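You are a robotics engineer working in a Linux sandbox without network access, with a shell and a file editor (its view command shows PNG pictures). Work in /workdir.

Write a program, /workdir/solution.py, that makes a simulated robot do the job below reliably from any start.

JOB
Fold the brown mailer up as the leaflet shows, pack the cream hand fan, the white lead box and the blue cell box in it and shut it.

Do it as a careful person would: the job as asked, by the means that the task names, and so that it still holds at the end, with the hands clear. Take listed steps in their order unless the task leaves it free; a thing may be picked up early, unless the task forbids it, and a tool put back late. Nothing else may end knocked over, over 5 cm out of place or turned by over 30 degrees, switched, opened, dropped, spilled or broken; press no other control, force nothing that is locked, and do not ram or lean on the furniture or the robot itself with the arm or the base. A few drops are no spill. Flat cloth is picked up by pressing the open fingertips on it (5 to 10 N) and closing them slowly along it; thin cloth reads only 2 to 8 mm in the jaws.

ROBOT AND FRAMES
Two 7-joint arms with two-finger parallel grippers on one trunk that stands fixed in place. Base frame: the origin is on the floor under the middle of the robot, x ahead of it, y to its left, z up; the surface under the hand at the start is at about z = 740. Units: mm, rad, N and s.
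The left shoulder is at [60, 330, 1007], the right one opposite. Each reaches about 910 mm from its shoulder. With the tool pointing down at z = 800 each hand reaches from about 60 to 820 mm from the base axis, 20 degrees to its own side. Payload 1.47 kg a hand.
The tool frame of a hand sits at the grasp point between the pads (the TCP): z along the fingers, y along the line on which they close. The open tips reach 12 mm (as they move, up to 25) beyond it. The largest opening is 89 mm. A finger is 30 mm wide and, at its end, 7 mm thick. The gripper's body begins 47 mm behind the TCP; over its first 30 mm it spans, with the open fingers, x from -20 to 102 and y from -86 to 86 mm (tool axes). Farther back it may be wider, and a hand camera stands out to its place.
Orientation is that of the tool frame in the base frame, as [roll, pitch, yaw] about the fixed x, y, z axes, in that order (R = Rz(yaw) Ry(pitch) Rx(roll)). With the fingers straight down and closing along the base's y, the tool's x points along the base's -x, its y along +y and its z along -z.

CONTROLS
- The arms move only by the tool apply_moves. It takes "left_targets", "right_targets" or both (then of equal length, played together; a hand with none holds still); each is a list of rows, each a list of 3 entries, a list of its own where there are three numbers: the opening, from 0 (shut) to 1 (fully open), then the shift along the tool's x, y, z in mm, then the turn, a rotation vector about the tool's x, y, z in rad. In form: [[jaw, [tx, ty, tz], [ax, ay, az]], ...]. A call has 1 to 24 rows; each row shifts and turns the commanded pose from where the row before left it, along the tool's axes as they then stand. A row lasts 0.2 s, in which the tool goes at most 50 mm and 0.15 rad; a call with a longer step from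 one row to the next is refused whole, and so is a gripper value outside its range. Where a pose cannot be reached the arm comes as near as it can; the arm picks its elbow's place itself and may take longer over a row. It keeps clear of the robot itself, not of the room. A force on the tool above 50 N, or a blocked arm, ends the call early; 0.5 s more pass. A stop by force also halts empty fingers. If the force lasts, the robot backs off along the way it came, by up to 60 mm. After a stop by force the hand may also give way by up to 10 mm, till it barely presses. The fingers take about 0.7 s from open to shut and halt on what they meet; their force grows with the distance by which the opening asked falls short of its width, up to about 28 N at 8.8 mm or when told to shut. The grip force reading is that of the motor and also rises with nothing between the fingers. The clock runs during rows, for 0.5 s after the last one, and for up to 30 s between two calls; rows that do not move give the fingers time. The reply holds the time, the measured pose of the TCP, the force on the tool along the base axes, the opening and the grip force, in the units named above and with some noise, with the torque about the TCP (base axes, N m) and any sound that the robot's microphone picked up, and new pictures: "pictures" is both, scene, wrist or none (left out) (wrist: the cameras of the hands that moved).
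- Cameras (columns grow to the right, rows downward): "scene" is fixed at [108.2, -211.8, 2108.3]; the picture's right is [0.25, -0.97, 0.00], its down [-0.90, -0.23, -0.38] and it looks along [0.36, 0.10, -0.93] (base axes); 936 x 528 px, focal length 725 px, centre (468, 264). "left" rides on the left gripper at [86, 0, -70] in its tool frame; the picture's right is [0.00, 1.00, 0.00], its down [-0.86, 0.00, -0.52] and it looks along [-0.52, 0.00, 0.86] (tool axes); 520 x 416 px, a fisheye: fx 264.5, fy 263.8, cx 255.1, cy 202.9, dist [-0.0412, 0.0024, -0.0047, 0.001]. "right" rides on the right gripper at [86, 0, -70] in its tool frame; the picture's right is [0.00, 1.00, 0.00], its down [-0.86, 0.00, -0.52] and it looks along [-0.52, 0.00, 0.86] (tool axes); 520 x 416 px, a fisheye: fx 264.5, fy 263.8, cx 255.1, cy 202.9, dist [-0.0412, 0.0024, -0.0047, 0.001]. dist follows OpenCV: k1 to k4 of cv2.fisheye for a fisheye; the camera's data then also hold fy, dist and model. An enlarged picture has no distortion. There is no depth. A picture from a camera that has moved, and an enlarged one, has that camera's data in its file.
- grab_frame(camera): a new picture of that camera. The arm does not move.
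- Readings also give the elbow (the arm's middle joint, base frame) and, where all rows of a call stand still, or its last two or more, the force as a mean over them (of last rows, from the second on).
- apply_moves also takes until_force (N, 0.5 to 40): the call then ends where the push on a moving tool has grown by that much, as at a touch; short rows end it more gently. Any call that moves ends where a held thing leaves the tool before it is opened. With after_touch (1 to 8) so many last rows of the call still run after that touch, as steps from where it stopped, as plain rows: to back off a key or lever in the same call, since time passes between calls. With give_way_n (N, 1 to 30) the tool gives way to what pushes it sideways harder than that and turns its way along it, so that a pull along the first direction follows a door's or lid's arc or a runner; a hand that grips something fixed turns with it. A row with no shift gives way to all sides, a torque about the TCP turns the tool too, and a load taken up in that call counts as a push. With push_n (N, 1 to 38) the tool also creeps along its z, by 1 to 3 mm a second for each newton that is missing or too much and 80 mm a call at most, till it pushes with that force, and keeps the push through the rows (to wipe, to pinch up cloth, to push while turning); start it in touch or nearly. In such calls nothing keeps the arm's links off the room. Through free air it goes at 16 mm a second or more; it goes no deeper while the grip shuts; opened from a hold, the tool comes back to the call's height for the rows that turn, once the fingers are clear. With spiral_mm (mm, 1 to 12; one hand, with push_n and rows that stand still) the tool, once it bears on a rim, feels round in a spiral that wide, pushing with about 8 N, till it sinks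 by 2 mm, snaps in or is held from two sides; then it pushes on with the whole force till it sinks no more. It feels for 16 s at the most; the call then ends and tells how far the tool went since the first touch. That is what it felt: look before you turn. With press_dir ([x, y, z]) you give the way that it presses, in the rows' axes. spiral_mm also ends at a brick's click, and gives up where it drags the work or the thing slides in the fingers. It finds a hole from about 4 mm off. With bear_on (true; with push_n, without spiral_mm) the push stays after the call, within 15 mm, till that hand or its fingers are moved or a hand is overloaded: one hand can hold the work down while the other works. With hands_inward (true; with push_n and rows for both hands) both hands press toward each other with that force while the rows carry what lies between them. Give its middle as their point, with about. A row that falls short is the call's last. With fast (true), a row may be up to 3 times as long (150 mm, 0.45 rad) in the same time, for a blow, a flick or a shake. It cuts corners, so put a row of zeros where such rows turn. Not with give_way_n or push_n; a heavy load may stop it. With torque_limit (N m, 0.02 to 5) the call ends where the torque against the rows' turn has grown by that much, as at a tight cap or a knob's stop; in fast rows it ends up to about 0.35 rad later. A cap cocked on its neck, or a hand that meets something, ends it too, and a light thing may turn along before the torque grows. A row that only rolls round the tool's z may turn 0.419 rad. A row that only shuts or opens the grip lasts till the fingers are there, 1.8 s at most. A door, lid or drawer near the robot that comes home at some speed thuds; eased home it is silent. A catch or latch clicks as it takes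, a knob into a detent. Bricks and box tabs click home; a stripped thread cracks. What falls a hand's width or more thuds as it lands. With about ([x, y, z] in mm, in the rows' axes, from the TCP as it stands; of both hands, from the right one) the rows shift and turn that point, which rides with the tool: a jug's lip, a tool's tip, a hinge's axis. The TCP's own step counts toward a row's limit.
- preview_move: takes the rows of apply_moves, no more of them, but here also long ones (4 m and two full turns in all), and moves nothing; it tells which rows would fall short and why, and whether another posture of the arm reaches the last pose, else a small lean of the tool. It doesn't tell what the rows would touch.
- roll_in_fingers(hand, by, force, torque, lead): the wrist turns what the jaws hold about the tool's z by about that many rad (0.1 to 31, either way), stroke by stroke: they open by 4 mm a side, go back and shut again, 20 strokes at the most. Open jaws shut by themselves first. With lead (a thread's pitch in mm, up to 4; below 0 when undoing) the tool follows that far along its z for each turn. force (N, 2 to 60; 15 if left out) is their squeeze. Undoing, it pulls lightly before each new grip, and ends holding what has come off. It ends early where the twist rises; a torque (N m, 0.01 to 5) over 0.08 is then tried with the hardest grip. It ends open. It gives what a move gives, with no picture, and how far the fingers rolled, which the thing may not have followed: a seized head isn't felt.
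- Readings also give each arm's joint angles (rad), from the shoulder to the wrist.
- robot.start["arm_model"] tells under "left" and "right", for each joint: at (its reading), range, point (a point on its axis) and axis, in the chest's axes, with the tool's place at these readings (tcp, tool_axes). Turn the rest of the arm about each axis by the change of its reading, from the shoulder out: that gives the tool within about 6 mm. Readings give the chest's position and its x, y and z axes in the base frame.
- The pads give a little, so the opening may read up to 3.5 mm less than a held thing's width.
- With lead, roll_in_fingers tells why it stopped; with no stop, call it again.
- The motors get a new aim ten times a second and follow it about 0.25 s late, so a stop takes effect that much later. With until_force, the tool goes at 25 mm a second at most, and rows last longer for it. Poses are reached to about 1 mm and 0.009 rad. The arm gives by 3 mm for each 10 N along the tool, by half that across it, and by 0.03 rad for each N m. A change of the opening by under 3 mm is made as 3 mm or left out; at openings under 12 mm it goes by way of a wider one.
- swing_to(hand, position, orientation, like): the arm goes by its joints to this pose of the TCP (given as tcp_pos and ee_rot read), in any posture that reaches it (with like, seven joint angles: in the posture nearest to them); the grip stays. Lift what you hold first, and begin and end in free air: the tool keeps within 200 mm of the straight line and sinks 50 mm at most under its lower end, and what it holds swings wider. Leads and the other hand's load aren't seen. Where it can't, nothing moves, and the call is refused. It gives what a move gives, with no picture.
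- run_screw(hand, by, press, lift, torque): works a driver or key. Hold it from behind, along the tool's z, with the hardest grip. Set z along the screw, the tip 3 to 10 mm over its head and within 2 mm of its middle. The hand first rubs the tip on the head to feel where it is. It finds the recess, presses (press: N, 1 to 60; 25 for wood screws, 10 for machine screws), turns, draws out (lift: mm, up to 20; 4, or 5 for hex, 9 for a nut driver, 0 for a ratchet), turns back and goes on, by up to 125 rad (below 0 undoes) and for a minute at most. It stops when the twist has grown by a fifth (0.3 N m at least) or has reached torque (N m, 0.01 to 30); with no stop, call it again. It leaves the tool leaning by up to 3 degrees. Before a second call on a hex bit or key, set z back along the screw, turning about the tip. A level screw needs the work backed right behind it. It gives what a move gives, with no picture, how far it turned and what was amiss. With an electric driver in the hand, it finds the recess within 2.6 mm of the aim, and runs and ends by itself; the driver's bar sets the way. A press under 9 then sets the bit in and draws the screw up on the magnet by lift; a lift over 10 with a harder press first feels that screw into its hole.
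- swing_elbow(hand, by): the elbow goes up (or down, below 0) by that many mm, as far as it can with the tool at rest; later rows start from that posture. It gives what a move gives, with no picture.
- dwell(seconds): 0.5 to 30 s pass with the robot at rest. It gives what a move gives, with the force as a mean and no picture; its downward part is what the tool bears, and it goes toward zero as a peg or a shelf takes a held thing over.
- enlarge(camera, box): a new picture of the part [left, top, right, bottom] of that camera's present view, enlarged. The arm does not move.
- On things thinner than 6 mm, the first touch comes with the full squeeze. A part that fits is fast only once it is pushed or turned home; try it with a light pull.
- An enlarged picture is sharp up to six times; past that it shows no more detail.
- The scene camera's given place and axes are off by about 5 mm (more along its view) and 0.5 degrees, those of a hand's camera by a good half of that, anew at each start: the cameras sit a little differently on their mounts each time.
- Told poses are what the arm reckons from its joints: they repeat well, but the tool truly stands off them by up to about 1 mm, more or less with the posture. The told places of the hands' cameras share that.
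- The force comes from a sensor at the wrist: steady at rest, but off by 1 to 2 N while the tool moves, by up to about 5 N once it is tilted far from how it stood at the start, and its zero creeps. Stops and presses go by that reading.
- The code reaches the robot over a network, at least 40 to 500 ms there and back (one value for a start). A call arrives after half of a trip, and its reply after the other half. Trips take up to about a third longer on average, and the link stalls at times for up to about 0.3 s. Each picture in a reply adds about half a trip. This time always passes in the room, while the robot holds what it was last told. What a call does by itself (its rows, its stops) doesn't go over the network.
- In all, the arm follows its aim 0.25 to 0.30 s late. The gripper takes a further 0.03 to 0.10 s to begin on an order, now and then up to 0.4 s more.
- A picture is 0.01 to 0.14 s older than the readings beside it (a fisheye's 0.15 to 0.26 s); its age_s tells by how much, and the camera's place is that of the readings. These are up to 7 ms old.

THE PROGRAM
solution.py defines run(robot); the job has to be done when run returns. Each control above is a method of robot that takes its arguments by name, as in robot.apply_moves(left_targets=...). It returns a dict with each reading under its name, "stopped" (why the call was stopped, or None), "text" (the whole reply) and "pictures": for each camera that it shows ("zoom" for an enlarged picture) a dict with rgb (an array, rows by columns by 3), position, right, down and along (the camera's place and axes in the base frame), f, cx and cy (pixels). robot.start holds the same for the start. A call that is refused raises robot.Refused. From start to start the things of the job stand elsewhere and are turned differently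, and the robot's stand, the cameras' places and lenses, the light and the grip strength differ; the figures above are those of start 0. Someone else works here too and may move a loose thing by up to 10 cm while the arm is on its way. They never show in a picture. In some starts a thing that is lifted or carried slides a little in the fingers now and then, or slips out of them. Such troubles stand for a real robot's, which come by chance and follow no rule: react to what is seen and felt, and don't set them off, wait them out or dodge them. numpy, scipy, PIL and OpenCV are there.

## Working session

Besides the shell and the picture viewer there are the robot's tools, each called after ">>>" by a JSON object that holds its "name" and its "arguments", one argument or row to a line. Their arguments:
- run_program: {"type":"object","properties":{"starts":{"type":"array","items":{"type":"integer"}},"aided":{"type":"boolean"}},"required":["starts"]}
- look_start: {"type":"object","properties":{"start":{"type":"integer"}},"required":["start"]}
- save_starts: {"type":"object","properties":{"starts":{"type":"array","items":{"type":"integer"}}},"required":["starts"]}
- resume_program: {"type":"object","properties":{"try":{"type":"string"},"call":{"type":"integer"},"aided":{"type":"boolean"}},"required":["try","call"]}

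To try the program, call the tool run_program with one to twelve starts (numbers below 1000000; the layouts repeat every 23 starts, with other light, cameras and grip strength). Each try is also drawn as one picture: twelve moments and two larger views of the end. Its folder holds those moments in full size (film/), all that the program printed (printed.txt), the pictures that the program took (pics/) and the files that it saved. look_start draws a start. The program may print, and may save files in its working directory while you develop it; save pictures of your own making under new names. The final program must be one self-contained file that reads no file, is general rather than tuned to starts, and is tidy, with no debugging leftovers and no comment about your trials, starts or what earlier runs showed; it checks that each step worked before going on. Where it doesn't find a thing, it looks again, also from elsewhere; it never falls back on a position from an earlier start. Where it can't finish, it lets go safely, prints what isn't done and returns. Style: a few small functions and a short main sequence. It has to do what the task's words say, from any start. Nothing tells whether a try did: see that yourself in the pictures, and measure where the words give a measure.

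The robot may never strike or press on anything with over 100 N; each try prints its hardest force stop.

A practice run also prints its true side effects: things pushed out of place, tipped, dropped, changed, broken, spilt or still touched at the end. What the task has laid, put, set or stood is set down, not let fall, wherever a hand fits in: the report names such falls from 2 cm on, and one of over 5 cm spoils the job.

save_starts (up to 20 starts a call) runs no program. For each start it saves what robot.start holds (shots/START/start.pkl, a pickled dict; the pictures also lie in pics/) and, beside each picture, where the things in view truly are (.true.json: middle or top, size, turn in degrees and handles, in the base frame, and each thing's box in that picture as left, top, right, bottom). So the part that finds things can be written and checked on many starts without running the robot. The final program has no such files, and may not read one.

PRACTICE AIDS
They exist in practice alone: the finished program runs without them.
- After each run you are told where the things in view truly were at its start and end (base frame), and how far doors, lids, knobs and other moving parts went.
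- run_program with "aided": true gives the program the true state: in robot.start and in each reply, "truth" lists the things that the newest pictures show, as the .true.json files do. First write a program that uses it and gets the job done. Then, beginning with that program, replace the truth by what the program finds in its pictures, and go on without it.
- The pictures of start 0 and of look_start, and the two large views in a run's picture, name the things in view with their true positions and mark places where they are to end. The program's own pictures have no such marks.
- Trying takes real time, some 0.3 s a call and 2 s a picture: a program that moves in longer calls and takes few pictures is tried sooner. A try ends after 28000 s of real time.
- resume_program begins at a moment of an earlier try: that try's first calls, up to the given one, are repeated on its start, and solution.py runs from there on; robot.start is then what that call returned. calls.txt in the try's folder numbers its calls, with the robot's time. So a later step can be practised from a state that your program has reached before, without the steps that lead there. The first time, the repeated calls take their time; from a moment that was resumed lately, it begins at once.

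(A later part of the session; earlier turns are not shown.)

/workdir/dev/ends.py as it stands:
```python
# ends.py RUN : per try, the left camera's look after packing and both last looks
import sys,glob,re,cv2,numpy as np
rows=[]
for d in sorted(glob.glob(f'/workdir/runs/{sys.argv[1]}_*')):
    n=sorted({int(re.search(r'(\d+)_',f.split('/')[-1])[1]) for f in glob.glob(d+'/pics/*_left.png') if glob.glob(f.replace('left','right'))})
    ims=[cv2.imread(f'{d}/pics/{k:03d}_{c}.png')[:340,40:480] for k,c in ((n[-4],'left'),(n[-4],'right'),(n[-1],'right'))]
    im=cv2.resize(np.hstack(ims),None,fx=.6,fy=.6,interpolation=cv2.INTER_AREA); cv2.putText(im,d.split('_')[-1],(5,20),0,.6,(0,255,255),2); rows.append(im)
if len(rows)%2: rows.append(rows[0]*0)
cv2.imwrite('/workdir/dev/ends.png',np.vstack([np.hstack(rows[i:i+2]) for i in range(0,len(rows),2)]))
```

>>> {"name": "run_program", "arguments": {
  "starts": [2316,2317,2319,2320,2322,2327]
}}

```text
start 2316: the program ran to its end; ended at 632 s after 271 calls; force stops 0; side effects: none; picture: runs/099_start2316/film.png
truly, at the start (base frame, mm): brown mailer middle [440.0, 95.0, 741.0], turned -102.0 degrees; cream hand fan middle [562.0, 361.0, 761.0], turned -107.0 degrees; brown mailer inside top [444.0, 94.0, 743.0], turned -102.0 degrees; white lead box middle [523.0, -210.0, 750.0], turned -137.0 degrees; blue cell box middle [418.0, -308.0, 751.0], turned -57.0 degrees; brown mailer right inner wall middle [392.0, -126.0, 741.0], turned to 0.0 degrees (shut 90.0, open 0.0); brown mailer right wall top middle [399.0, -90.0, 741.0], turned to 0.0 degrees (shut 90.0, open 0.0); brown mailer right outer wall middle [407.0, -54.0, 741.0], turned to 0.0 degrees (shut 90.0, open 0.0); brown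 mailer right back ear middle [515.0, -75.0, 741.0], turned to 0.0 degrees (shut 90.0, open 0.0); brown mailer right front ear middle [301.0, -28.0, 741.0], turned to -0.0 degrees (shut 90.0, open 0.0); brown mailer left outer wall middle [472.0, 244.0, 741.0], turned to 0.0 degrees (shut 90.0, open 0.0); brown mailer left front ear middle [365.0, 265.0, 741.0], turned to -0.0 degrees (shut 90.0, open 0.0); brown mailer left wall top middle [480.0, 281.0, 741.0], turned to 0.0 degrees (shut 90.0, open 0.0); brown mailer right lid wing middle [628.0, -82.0, 741.0], turned to 0.0 degrees (shut 90.0, open 0.0); brown mailer front wall middle [332.0, 119.0, 741.0], turned to 0.0 degrees (shut 90.0, open 0.0); brown mailer left inner wall middle [488.0, 317.0, 741.0], turned to 0.0 degrees (shut 90.0, open 0.0)
truly, at the end (base frame, mm): brown mailer middle [455.0, 4.0, 741.0], turned -89.0 degrees; brown mailer left wall top middle [453.0, 119.0, 810.0], turned to 86.5 degrees (shut 90.0, open 0.0); brown mailer right wall top middle [458.0, -111.0, 810.0], turned to 86.2 degrees (shut 90.0, open 0.0); brown mailer left outer wall middle [453.0, 122.0, 776.0], turned to 89.6 degrees (shut 90.0, open 0.0); brown mailer right outer wall middle [458.0, -115.0, 776.0], turned to 89.6 degrees (shut 90.0, open 0.0); brown mailer right lid wing middle [456.0, -100.0, 782.0], turned to 96.5 degrees (shut 90.0, open 0.0); brown mailer left lid wing middle [451.0, 106.0, 782.0], turned to 100.8 degrees (shut 90.0, open 0.0); brown mailer left inner wall middle [453.0, 115.0, 776.0], turned to 92.9 degrees (shut 90.0, open 0.0); brown mailer right inner wall middle [458.0, -108.0, 776.0], turned to 93.1 degrees (shut 90.0, open 0.0); brown mailer lid middle [455.0, 4.0, 808.0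], turned to 90.2 degrees (shut 90.0, open 0.0); brown mailer tuck flap middle [381.0, 2.0, 775.0], turned to 89.4 degrees (shut 90.0, open 0.0); brown mailer front wall middle [378.0, 2.0, 775.0], turned to 89.2 degrees (shut 90.0, open 0.0); brown mailer back wall middle [531.0, 6.0, 776.0], turned to 91.1 degrees (shut 90.0, open 0.0)
truly, parts that move: brown mailer right inner wall turns from 90 (shut) to 0 (open) degrees: 0 at the start, 0 to 107.4 on the way, 93.1 at the end; brown mailer right wall top turns from 90 (shut) to 0 (open) degrees: 0 at the start, 0 to 98.8 on the way, 86.2 at the end; brown mailer right outer wall turns from 90 (shut) to 0 (open) degrees: 0 at the start, -0.2 to 90.1 on the way, 89.6 at the end; brown mailer right back ear turns from 90 (shut) to 0 (open) degrees: 0 at the start, -76.7 to 165.4 on the way, 89.7 at the end; brown mailer right front ear turns from 90 (shut) to 0 (open) degrees: -0 at the start, -16.8 to 158.4 on the way, 89.6 at the end; brown mailer left outer wall turns from 90 (shut) to 0 (open) degrees: 0 at the start, -0.1 to 90.2 on the way, 89.6 at the end; brown mailer left front ear turns from 90 (shut) to 0 (open) degrees: -0 at the start, -16.8 to 159.2 on the way, 89.6 at the end; brown mailer left wall top turns from 90 (shut) to 0 (open) degrees: 0 at the start, 0 to 99.1 on the way, 86.5 at the end

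start 2317: the program ran to its end; ended at 686 s after 275 calls; force stops 0; side effects: none; picture: runs/099_start2317/film.png
truly, at the start (base frame, mm): brown mailer middle [493.0, 33.0, 741.0], turned -98.0 degrees; cream hand fan middle [606.0, 447.0, 761.0], turned -129.0 degrees; brown mailer inside top [497.0, 32.0, 743.0], turned -98.0 degrees; white lead box middle [469.0, -301.0, 750.0], turned 133.0 degrees; blue cell box middle [625.0, -226.0, 751.0], turned 153.0 degrees; brown mailer right back ear middle [580.0, -131.0, 741.0], turned to 0.0 degrees (shut 90.0, open 0.0); brown mailer right inner wall middle [461.0, -192.0, 741.0], turned to 0.0 degrees (shut 90.0, open 0.0); brown mailer right wall top middle [467.0, -155.0, 741.0], turned to 0.0 degrees (shut 90.0, open 0.0); brown mailer left front ear middle [406.0, 197.0, 741.0], turned to -0.0 degrees (shut 90.0, open 0.0); brown mailer right outer wall middle [472.0, -118.0, 741.0], turned to 0.0 degrees (shut 90.0, open 0.0); brown mailer right lid wing middle [694.0, -130.0, 741.0], turned to 0.0 degrees (shut 90.0, open 0.0); brown mailer left outer wall middle [515.0, 184.0, 741.0], turned to 0.0 degrees (shut 90.0, open 0.0); brown mailer left wall top middle [520.0, 221.0, 741.0], turned to 0.0 degrees (shut 90.0, open 0.0); brown mailer front wall middle [384.0, 48.0, 741.0], turned to 0.0 degrees (shut 90.0, open 0.0); brown mailer left inner wall middle [525.0, 257.0, 741.0], turned to 0.0 degrees (shut 90.0, open 0.0); brown mailer left back ear middle [623.0, 166.0, 741.0], turned to 0.0 degrees (shut 90.0, open 0.0)
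truly, at the end (base frame, mm): brown mailer middle [454.0, -4.0, 741.0], turned -88.0 degrees; brown mailer left wall top middle [450.0, 111.0, 810.0], turned to 86.8 degrees (shut 90.0, open 0.0); brown mailer right wall top middle [457.0, -119.0, 810.0], turned to 87.1 degrees (shut 90.0, open 0.0); brown mailer left outer wall middle [450.0, 114.0, 776.0], turned to 89.6 degrees (shut 90.0, open 0.0); brown mailer right outer wall middle [457.0, -123.0, 776.0], turned to 89.6 degrees (shut 90.0, open 0.0); brown mailer right lid wing middle [455.0, -108.0, 782.0], turned to 97.1 degrees (shut 90.0, open 0.0); brown mailer left lid wing middle [449.0, 99.0, 782.0], turned to 99.3 degrees (shut 90.0, open 0.0); brown mailer left inner wall middle [451.0, 107.0, 776.0], turned to 92.5 degrees (shut 90.0, open 0.0); brown mailer right inner wall middle [457.0, -116.0, 776.0], turned to 92.2 degrees (shut 90.0, open 0.0); brown mailer lid middle [454.0, -4.0, 808.0], turned to 90.3 degrees (shut 90.0, open 0.0); brown mailer tuck flap middle [380.0, -6.0, 775.0], turned to 89.3 degrees (shut 90.0, open 0.0); brown mailer front wall middle [377.0, -6.0, 775.0], turned to 89.2 degrees (shut 90.0, open 0.0); brown mailer back wall middle [530.0, -2.0, 776.0], turned to 90.9 degrees (shut 90.0, open 0.0)
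truly, parts that move: brown mailer right back ear turns from 90 (shut) to 0 (open) degrees: 0 at the start, -75.9 to 164.9 on the way, 89.7 at the end; brown mailer right inner wall turns from 90 (shut) to 0 (open) degrees: 0 at the start, 0 to 105.3 on the way, 92.2 at the end; brown mailer right wall top turns from 90 (shut) to 0 (open) degrees: 0 at the start, 0 to 98.5 on the way, 87.1 at the end; brown mailer left front ear turns from 90 (shut) to 0 (open) degrees: -0 at the start, -18.2 to 159.1 on the way, 89.6 at the end; brown mailer right outer wall turns from 90 (shut) to 0 (open) degrees: 0 at the start, -0.1 to 89.9 on the way, 89.6 at the end; brown mailer right lid wing turns from 90 (shut) to 0 (open) degrees: 0 at the start, -0.1 to 172 on the way, 97.1 at the end; brown mailer left outer wall turns from 90 (shut) to 0 (open) degrees: 0 at the start, -0.1 to 90.2 on the way, 89.6 at the end; brown mailer left wall top turns from 90 (shut) to 0 (open) degrees: 0 at the start, 0 to 99.1 on the way, 86.8 at the end

start 2319: the program ran to its end; ended at 699 s after 269 calls; force stops 0; side effects: none; picture: runs/099_start2319/film.png
truly, at the start (base frame, mm): brown mailer middle [505.0, -117.0, 741.0], turned -77.0 degrees; cream hand fan middle [553.0, 300.0, 761.0], turned -57.0 degrees; brown mailer inside top [509.0, -116.0, 743.0], turned -77.0 degrees; white lead box middle [466.0, -455.0, 750.0], turned 144.0 degrees; blue cell box middle [761.0, -303.0, 751.0], turned -65.0 degrees; brown mailer left inner wall middle [454.0, 104.0, 741.0], turned to 0.0 degrees (shut 90.0, open 0.0); brown mailer left wall top middle [462.0, 68.0, 741.0], turned to 0.0 degrees (shut 90.0, open 0.0); brown mailer left outer wall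 middle [471.0, 31.0, 741.0], turned to 0.0 degrees (shut 90.0, open 0.0); brown mailer left front ear middle [365.0, 4.0, 741.0], turned to -0.0 degrees (shut 90.0, open 0.0); brown mailer left back ear middle [578.0, 53.0, 741.0], turned to 0.0 degrees (shut 90.0, open 0.0); brown mailer right front ear middle [432.0, -288.0, 741.0], turned to -0.0 degrees (shut 90.0, open 0.0); brown mailer front wall middle [397.0, -142.0, 741.0], turned to 0.0 degrees (shut 90.0, open 0.0); brown mailer left lid wing middle [691.0, 62.0, 741.0], turned to 0.0 degrees (shut 90.0, open 0.0); brown mailer back wall middle [613.0, -92.0, 741.0], turned to -0.0 degrees (shut 90.0, open 0.0); brown mailer right outer wall middle [539.0, -266.0, 741.0], turned to 0.0 degrees (shut 90.0, open 0.0); brown mailer right wall top middle [548.0, -302.0, 741.0], turned to 0.0 degrees (shut 90.0, open 0.0)
truly, at the end (base frame, mm): brown mailer middle [452.0, 4.0, 741.0], turned -88.0 degrees; brown mailer right wall top middle [455.0, -112.0, 810.0], turned to 86.7 degrees (shut 90.0, open 0.0); brown mailer left wall top middle [449.0, 119.0, 810.0], turned to 86.5 degrees (shut 90.0, open 0.0); brown mailer right outer wall middle [455.0, -115.0, 776.0], turned to 89.6 degrees (shut 90.0, open 0.0); brown mailer right lid wing middle [454.0, -100.0, 782.0], turned to 96.7 degrees (shut 90.0, open 0.0); brown mailer left outer wall middle [449.0, 122.0, 776.0], turned to 89.6 degrees (shut 90.0, open 0.0); brown mailer left lid wing middle [448.0, 105.0, 782.0], turned to 102.0 degrees (shut 90.0, open 0.0); brown mailer right inner wall middle [455.0, -108.0, 776.0], turned to 92.7 degrees (shut 90.0, open 0.0); brown mailer left inner wall middle [449.0, 115.0, 776.0], turned to 92.9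 degrees (shut 90.0, open 0.0); brown mailer lid middle [452.0, 4.0, 808.0], turned to 90.4 degrees (shut 90.0, open 0.0); brown mailer front wall middle [375.0, 2.0, 775.0], turned to 89.2 degrees (shut 90.0, open 0.0); brown mailer back wall middle [528.0, 6.0, 776.0], turned to 91.1 degrees (shut 90.0, open 0.0)
truly, parts that move: brown mailer left inner wall turns from 90 (shut) to 0 (open) degrees: 0 at the start, 0 to 108.6 on the way, 92.9 at the end; brown mailer left wall top turns from 90 (shut) to 0 (open) degrees: 0 at the start, 0 to 99 on the way, 86.5 at the end; brown mailer left outer wall turns from 90 (shut) to 0 (open) degrees: 0 at the start, -0.1 to 90.2 on the way, 89.6 at the end; brown mailer left front ear turns from 90 (shut) to 0 (open) degrees: -0 at the start, -14.9 to 158 on the way, 89.6 at the end; brown mailer left back ear turns from 90 (shut) to 0 (open) degrees: 0 at the start, -74.5 to 157.5 on the way, 89.7 at the end; brown mailer right front ear turns from 90 (shut) to 0 (open) degrees: -0 at the start, -14.9 to 157.4 on the way, 89.6 at the end; brown mailer front wall turns from 90 (shut) to 0 (open) degrees: 0 at the start, 0 to 142.3 on the way, 89.2 at the end; brown mailer left lid wing turns from 90 (shut) to 0 (open) degrees: 0 at the start, -0.5 to 172 on the way, 102 at the end

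start 2320: the program ran to its end; ended at 729 s after 291 calls; force stops 0; side effects: none; picture: runs/099_start2320/film.png
truly, at the start (base frame, mm): brown mailer middle [421.0, -23.0, 741.0], turned -101.0 degrees; cream hand fan middle [519.0, 374.0, 761.0], turned -126.0 degrees; brown mailer inside top [425.0, -23.0, 743.0], turned -101.0 degrees; white lead box middle [361.0, -387.0, 750.0], turned -10.0 degrees; blue cell box middle [617.0, -298.0, 751.0], turned -32.0 degrees; brown mailer right inner wall middle [378.0, -245.0, 741.0], turned to 0.0 degrees (shut 90.0, open 0.0); brown mailer right wall top middle [385.0, -209.0, 741.0], turned to 0.0 degrees (shut 90.0, open 0.0); brown mailer right outer wall middle [392.0, -172.0, 741.0], turned to 0.0 degrees (shut 90.0, open 0.0); brown mailer right back ear middle [500.0, -190.0, 741.0], turned to 0.0 degrees (shut 90.0, open 0.0); brown mailer left wall top middle [458.0, 164.0, 741.0], turned to 0.0 degrees (shut 90.0, open 0.0); brown mailer left outer wall middle [451.0, 127.0, 741.0], turned to 0.0 degrees (shut 90.0, open 0.0); brown mailer left inner wall middle [465.0, 200.0, 741.0], turned to 0.0 degrees (shut 90.0, open 0.0); brown mailer right front ear middle [285.0, -149.0, 741.0], turned to -0.0 degrees (shut 90.0, open 0.0); brown mailer left front ear middle [343.0, 145.0, 741.0], turned to -0.0 degrees (shut 90.0, open 0.0); brown mailer right lid wing middle [614.0, -195.0, 741.0], turned to 0.0 degrees (shut 90.0, open 0.0); brown mailer left back ear middle [557.0, 104.0, 741.0], turned to 0.0 degrees (shut 90.0, open 0.0)
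truly, at the end (base frame, mm): brown mailer middle [460.0, -8.0, 741.0], turned -90.0 degrees; brown mailer left wall top middle [460.0, 107.0, 810.0], turned to 86.1 degrees (shut 90.0, open 0.0); brown mailer right wall top middle [460.0, -124.0, 810.0], turned to 87.4 degrees (shut 90.0, open 0.0); brown mailer right outer wall middle [460.0, -127.0, 776.0], turned to 89.6 degrees (shut 90.0, open 0.0); brown mailer left outer wall middle [460.0, 110.0, 776.0], turned to 89.6 degrees (shut 90.0, open 0.0); brown mailer right lid wing middle [459.0, -112.0, 782.0], turned to 97.0 degrees (shut 90.0, open 0.0); brown mailer left lid wing middle [458.0, 94.0, 782.0], turned to 100.9 degrees (shut 90.0, open 0.0); brown mailer right inner wall middle [460.0, -120.0, 776.0], turned to 92.0 degrees (shut 90.0, open 0.0); brown mailer left inner wall middle [460.0, 103.0, 776.0], turned to 93.3 degrees (shut 90.0, open 0.0); brown mailer lid middle [460.0, -8.0, 808.0], turned to 90.3 degrees (shut 90.0, open 0.0); brown mailer tuck flap middle [386.0, -9.0, 775.0], turned to 89.4 degrees (shut 90.0, open 0.0); brown mailer front wall middle [383.0, -9.0, 775.0], turned to 89.2 degrees (shut 90.0, open 0.0); brown mailer back wall middle [536.0, -8.0, 776.0], turned to 91.1 degrees (shut 90.0, open 0.0)
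truly, parts that move: brown mailer right inner wall turns from 90 (shut) to 0 (open) degrees: 0 at the start, 0 to 108.5 on the way, 92 at the end; brown mailer right wall top turns from 90 (shut) to 0 (open) degrees: 0 at the start, 0 to 98.5 on the way, 87.4 at the end; brown mailer right outer wall turns from 90 (shut) to 0 (open) degrees: 0 at the start, -0.3 to 90 on the way, 89.6 at the end; brown mailer right back ear turns from 90 (shut) to 0 (open) degrees: 0 at the start, -75.3 to 166.1 on the way, 89.7 at the end; brown mailer left wall top turns from 90 (shut) to 0 (open) degrees: 0 at the start, 0 to 99 on the way, 86.1 at the end; brown mailer left outer wall turns from 90 (shut) to 0 (open) degrees: 0 at the start, -0.1 to 90.2 on the way, 89.6 at the end; brown mailer left inner wall turns from 90 (shut) to 0 (open) degrees: 0 at the start, 0 to 108.5 on the way, 93.3 at the end; brown mailer right front ear turns from 90 (shut) to 0 (open) degrees: -0 at the start, -18.7 to 157.9 on the way, 89.6 at the end
Trouble in trying to fold the left side: the mailer has slid in the fingers

start 2322: the program ran to its end; ended at 668 s after 311 calls; force stops 0; side effects: none; picture: runs/099_start2322/film.png
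truly, at the start (base frame, mm): brown mailer middle [473.0, 145.0, 741.0], turned -72.0 degrees; cream hand fan middle [453.0, 448.0, 761.0], turned -65.0 degrees; brown mailer inside top [476.0, 146.0, 743.0], turned -72.0 degrees; white lead box middle [426.0, -208.0, 750.0], turned -107.0 degrees; blue cell box middle [635.0, -188.0, 751.0], turned -41.0 degrees; brown mailer left outer wall middle [426.0, 290.0, 741.0], turned to 0.0 degrees (shut 90.0, open 0.0); brown mailer left wall top middle [414.0, 326.0, 741.0], turned to 0.0 degrees (shut 90.0, open 0.0); brown mailer left back ear middle [530.0, 321.0, 741.0], turned to 0.0 degrees (shut 90.0, open 0.0); brown mailer left inner wall middle [403.0, 361.0, 741.0], turned to 0.0 degrees (shut 90.0, open 0.0); brown mailer left front ear middle [322.0, 254.0, 741.0], turned to -0.0 degrees (shut 90.0, open 0.0); brown mailer back wall middle [578.0, 179.0, 741.0], turned to -0.0 degrees (shut 90.0, open 0.0); brown mailer front wall middle [368.0, 111.0, 741.0], turned to 0.0 degrees (shut 90.0, open 0.0); brown mailer left lid wing middle [643.0, 340.0, 741.0], turned to 0.0 degrees (shut 90.0, open 0.0); brown mailer right inner wall middle [542.0, -70.0, 741.0], turned to 0.0 degrees (shut 90.0, open 0.0); brown mailer right wall top middle [531.0, -35.0, 741.0], turned to 0.0 degrees (shut 90.0, open 0.0); brown mailer lid middle [681.0, 213.0, 741.0], turned to -0.0 degrees (shut 90.0, open 0.0)
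truly, at the end (base frame, mm): brown mailer left wall top middle [451.0, 120.0, 810.0], turned to 86.8 degrees (shut 90.0, open 0.0); brown mailer right wall top middle [451.0, -110.0, 810.0], turned to 87.1 degrees (shut 90.0, open 0.0); brown mailer left outer wall middle [451.0, 123.0, 776.0], turned to 89.6 degrees (shut 90.0, open 0.0); brown mailer left lid wing middle [450.0, 108.0, 782.0], turned to 98.5 degrees (shut 90.0, open 0.0); brown mailer right lid wing middle [449.0, -100.0, 782.0], turned to 95.2 degrees (shut 90.0, open 0.0); brown mailer right outer wall middle [451.0, -114.0, 776.0], turned to 89.6 degrees (shut 90.0, open 0.0); brown mailer left inner wall middle [451.0, 116.0, 776.0], turned to 92.6 degrees (shut 90.0, open 0.0); brown mailer right inner wall middle [451.0, -107.0, 776.0], turned to 92.3 degrees (shut 90.0, open 0.0); brown mailer lid middle [451.0, 5.0, 808.0], turned to 90.0 degrees (shut 90.0, open 0.0); brown mailer tuck flap middle [377.0, 5.0, 776.0], turned to 89.6 degrees (shut 90.0, open 0.0); brown mailer front wall middle [374.0, 5.0, 775.0], turned to 89.2 degrees (shut 90.0, open 0.0); brown mailer back wall middle [527.0, 5.0, 776.0], turned to 91.1 degrees (shut 90.0, open 0.0)
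truly, parts that move: brown mailer left outer wall turns from 90 (shut) to 0 (open) degrees: 0 at the start, -0.1 to 90.1 on the way, 89.6 at the end; brown mailer left wall top turns from 90 (shut) to 0 (open) degrees: 0 at the start, 0 to 99 on the way, 86.8 at the end; brown mailer left back ear turns from 90 (shut) to 0 (open) degrees: 0 at the start, -74.7 to 158 on the way, 89.7 at the end; brown mailer left inner wall turns from 90 (shut) to 0 (open) degrees: 0 at the start, 0 to 107.8 on the way, 92.6 at the end; brown mailer left front ear turns from 90 (shut) to 0 (open) degrees: -0 at the start, -17.1 to 159.2 on the way, 89.6 at the end; brown mailer back wall turns from 90 (shut) to 0 (open) degrees: -0 at the start, -0 to 161.2 on the way, 91.1 at the end; brown mailer front wall turns from 90 (shut) to 0 (open) degrees: 0 at the start, 0 to 143.1 on the way, 89.2 at the end; brown mailer left lid wing turns from 90 (shut) to 0 (open) degrees: 0 at the start, 0 to 172 on the way, 98.5 at the end

start 2327: the program ran to its end; ended at 634 s after 292 calls; force stops 0; side effects: none; picture: runs/099_start2327/film.png
truly, at the start (base frame, mm): brown mailer middle [452.0, 93.0, 741.0], turned -78.0 degrees; cream hand fan middle [442.0, 408.0, 761.0], turned -61.0 degrees; brown mailer inside top [456.0, 94.0, 743.0], turned -78.0 degrees; white lead box middle [655.0, -174.0, 750.0], turned -120.0 degrees; blue cell box middle [484.0, -258.0, 751.0], turned -162.0 degrees; brown mailer left outer wall middle [420.0, 242.0, 741.0], turned to 0.0 degrees (shut 90.0, open 0.0); brown mailer left wall top middle [413.0, 279.0, 741.0], turned to 0.0 degrees (shut 90.0, open 0.0); brown mailer left inner wall middle [405.0, 315.0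, 741.0], turned to 0.0 degrees (shut 90.0, open 0.0); brown mailer left front ear middle [314.0, 217.0, 741.0], turned to -0.0 degrees (shut 90.0, open 0.0); brown mailer left back ear middle [528.0, 262.0, 741.0], turned to 0.0 degrees (shut 90.0, open 0.0); brown mailer right front ear middle [376.0, -76.0, 741.0], turned to -0.0 degrees (shut 90.0, open 0.0); brown mailer front wall middle [344.0, 70.0, 741.0], turned to 0.0 degrees (shut 90.0, open 0.0); brown mailer right wall top middle [491.0, -93.0, 741.0], turned to 0.0 degrees (shut 90.0, open 0.0); brown mailer right inner wall middle [499.0, -129.0, 741.0], turned to 0.0 degrees (shut 90.0, open 0.0); brown mailer right outer wall middle [484.0, -56.0, 741.0], turned to 0.0 degrees (shut 90.0, open 0.0); brown mailer back wall middle [560.0, 116.0, 741.0], turned to -0.0 degrees (shut 90.0, open 0.0)
truly, at the end (base frame, mm): brown mailer right wall top middle [450.0, -108.0, 810.0], turned to 86.2 degrees (shut 90.0, open 0.0); brown mailer left wall top middle [446.0, 123.0, 810.0], turned to 87.5 degrees (shut 90.0, open 0.0); brown mailer right outer wall middle [450.0, -111.0, 776.0], turned to 89.6 degrees (shut 90.0, open 0.0); brown mailer right lid wing middle [449.0, -97.0, 782.0], turned to 94.9 degrees (shut 90.0, open 0.0); brown mailer left outer wall middle [446.0, 126.0, 776.0], turned to 89.6 degrees (shut 90.0, open 0.0); brown mailer left lid wing middle [445.0, 110.0, 782.0], turned to 100.3 degrees (shut 90.0, open 0.0); brown mailer right inner wall middle [450.0, -104.0, 776.0], turned to 93.2 degrees (shut 90.0, open 0.0); brown mailer left inner wall middle [446.0, 119.0, 776.0], turned to 91.9 degrees (shut 90.0, open 0.0); brown mailer lid middle [448.0, 7.0, 808.0], turned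 to 90.4 degrees (shut 90.0, open 0.0); brown mailer front wall middle [371.0, 6.0, 775.0], turned to 89.2 degrees (shut 90.0, open 0.0); brown mailer back wall middle [524.0, 9.0, 776.0], turned to 91.0 degrees (shut 90.0, open 0.0)
truly, parts that move: brown mailer left outer wall turns from 90 (shut) to 0 (open) degrees: 0 at the start, -0.1 to 90.1 on the way, 89.6 at the end; brown mailer left wall top turns from 90 (shut) to 0 (open) degrees: 0 at the start, 0 to 98.9 on the way, 87.5 at the end; brown mailer left inner wall turns from 90 (shut) to 0 (open) degrees: 0 at the start, 0 to 107.8 on the way, 91.9 at the end; brown mailer left front ear turns from 90 (shut) to 0 (open) degrees: -0 at the start, -17.8 to 158.3 on the way, 89.6 at the end; brown mailer left back ear turns from 90 (shut) to 0 (open) degrees: 0 at the start, -76 to 157.2 on the way, 89.7 at the end; brown mailer right front ear turns from 90 (shut) to 0 (open) degrees: -0 at the start, -17.8 to 158.5 on the way, 89.6 at the end; brown mailer front wall turns from 90 (shut) to 0 (open) degrees: 0 at the start, 0 to 143.4 on the way, 89.2 at the end; brown mailer right wall top turns from 90 (shut) to 0 (open) degrees: 0 at the start, 0 to 98.9 on the way, 86.2 at the end
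```

```bash
cd /workdir; for d in runs/099_*; do echo "$d: $(cat $d/printed.txt | head -5)"; done; python3 dev/ends.py 099; for f in $(grep -l -E "lid top 4" runs/*/log.txt); do echo $f; grep -E "press_lid|lid top|LOOK" $f | tail -6 | cut -c1-240; done
```

```text
runs/099_start2316: 
runs/099_start2317: 
runs/099_start2319: 
runs/099_start2320: Trouble in trying to fold the left side: the mailer has slid in the fingers
runs/099_start2322: 
runs/099_start2327: 
runs/063_start34/log.txt
LOOK [460.6   1.1 -89.1] moved [ 0.1 -6.3  0.1] miss 0.009 seen 1.00 l=86 t=95 | true d=[ 0.  -0.6  0.1] t0 lbe=90 lfe=90 liw=92 llw=101 low=90 lwt=87 rfe=90 riw=92 rlw=94 row=90 rwt=87
273 t699 press_lid:942 r[  0 -49 106] F[-1  0  1] g0
274 t702 press_lid:943 r[  1 -48  72] F[ 0 -1  3] g0 !! stopped in row 9 (right hand): the force on the tool changed by asked.; the commanded pose
lid top 4.52
275 t704 press_lid:946 r[  0 -49 137] F[ 0 -1  1] g0
LOOK [461.    1.2 -89. ] moved [-0.1  0.4  0. ] miss 0.005 seen 1.00 l=86 | true d=[ 0.2 -1.   0. ] t0 lfe=90 liw=92 llw=100 low=90 lwt=87 rbe=90 rfe=90 riw=92 rlw=94 row=90 rwt=87
runs/081_start63/log.txt
LOOK [444.6   4.  -88.8] moved [  0.9 -10.5   0.7] miss 0.008 seen 0.99 l=86 t=95 | true d=[ 0.   0.4 -0.2] t0 lbe=90 lfe=90 liw=93 llw=100 low=90 lwt=87 rfe=90 riw=92 rlw=96 row=90 rwt=87
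267 t652 press_lid:960 r[  0 -49 107] F[0 0 0] g0
268 t655 press_lid:961 r[  0 -48  72] F[0 1 2] g0 !! stopped in row 9 (right hand): the force on the tool changed by asked.; the commanded pose
lid top 4.32
269 t656 press_lid:964 r[  1 -49 137] F[1 0 0] g0
LOOK [444.9   4.4 -88.9] moved [-0.4  0.2 -0.1] miss 0.006 seen 0.99 l=86 | true d=[ 0.4  0.1 -0.1] t0 lbe=90 lfe=90 liw=93 llw=100 low=90 lwt=87 rfe=90 riw=92 rlw=96 row=90 rwt=87
runs/090_start17/log.txt
LOOK [451.9   3.8 -87.9] moved [ 0.6 -5.9  0.7] miss 0.006 seen 0.99 l=86 t=95 | true d=[-0.2  0.2 -0.1] t0 lfe=90 liw=92 llw=101 low=90 lwt=88 rbe=90 rfe=90 riw=93 rlw=96 row=90 rwt=86
277 t644 press_lid:1073 r[  0 -47 107] F[0 0 0] g0
278 t647 press_lid:1074 r[  0 -46  72] F[ 1 -1  3] g0 !! stopped in row 9 (right hand): the force on the tool changed by asked.; the commanded pose
lid top 4.42
279 t648 press_lid:1077 r[  0 -50 137] F[0 0 0] g0
LOOK [452.4   3.9 -88. ] moved [-0.1  0.6 -0. ] miss 0.004 seen 0.99 l=86 | true d=[-0.1 -0.4 -0. ] t0 lfe=90 liw=92 llw=100 low=90 lwt=88 rbe=90 rfe=90 riw=93 rlw=96 row=90 rwt=86
runs/092_start18/log.txt
LOOK [500.3 288.9 -90.6] moved [-19.2 -11.2  -0.8] miss 0.005 seen 0.98 l=86 t=95 | true d=[-0.1  0.7 -0.4] t0 bw=91 fw=89 llw=96 low=90 lwt=86 l=86 riw=94 rlw=103 row=90 rwt=86 tf=93
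320 t861 press_lid:1075 l[  0 -49 106] F[ 0 -1  0] g0
321 t864 press_lid:1076 l[ -1 -47  72] F[ 0 -2  2] g0 !! stopped in row 9 (left hand): the force on the tool changed by asked.; the commanded pose 
lid top 4.42
322 t866 press_lid:1079 l[  1 -49 137] F[-1 -1  0] g0
LOOK [501.4 289.5 -90.6] moved [-0.6  1.1 -0. ] miss 0.003 seen 0.98 l=87 | true d=[ 0.5 -0.4 -0.4] t0 bw=90 fw=89 liw=94 llw=96 low=90 lwt=86 l=90 riw=94 rlw=103 row=90 rwt=85 tf=90
```

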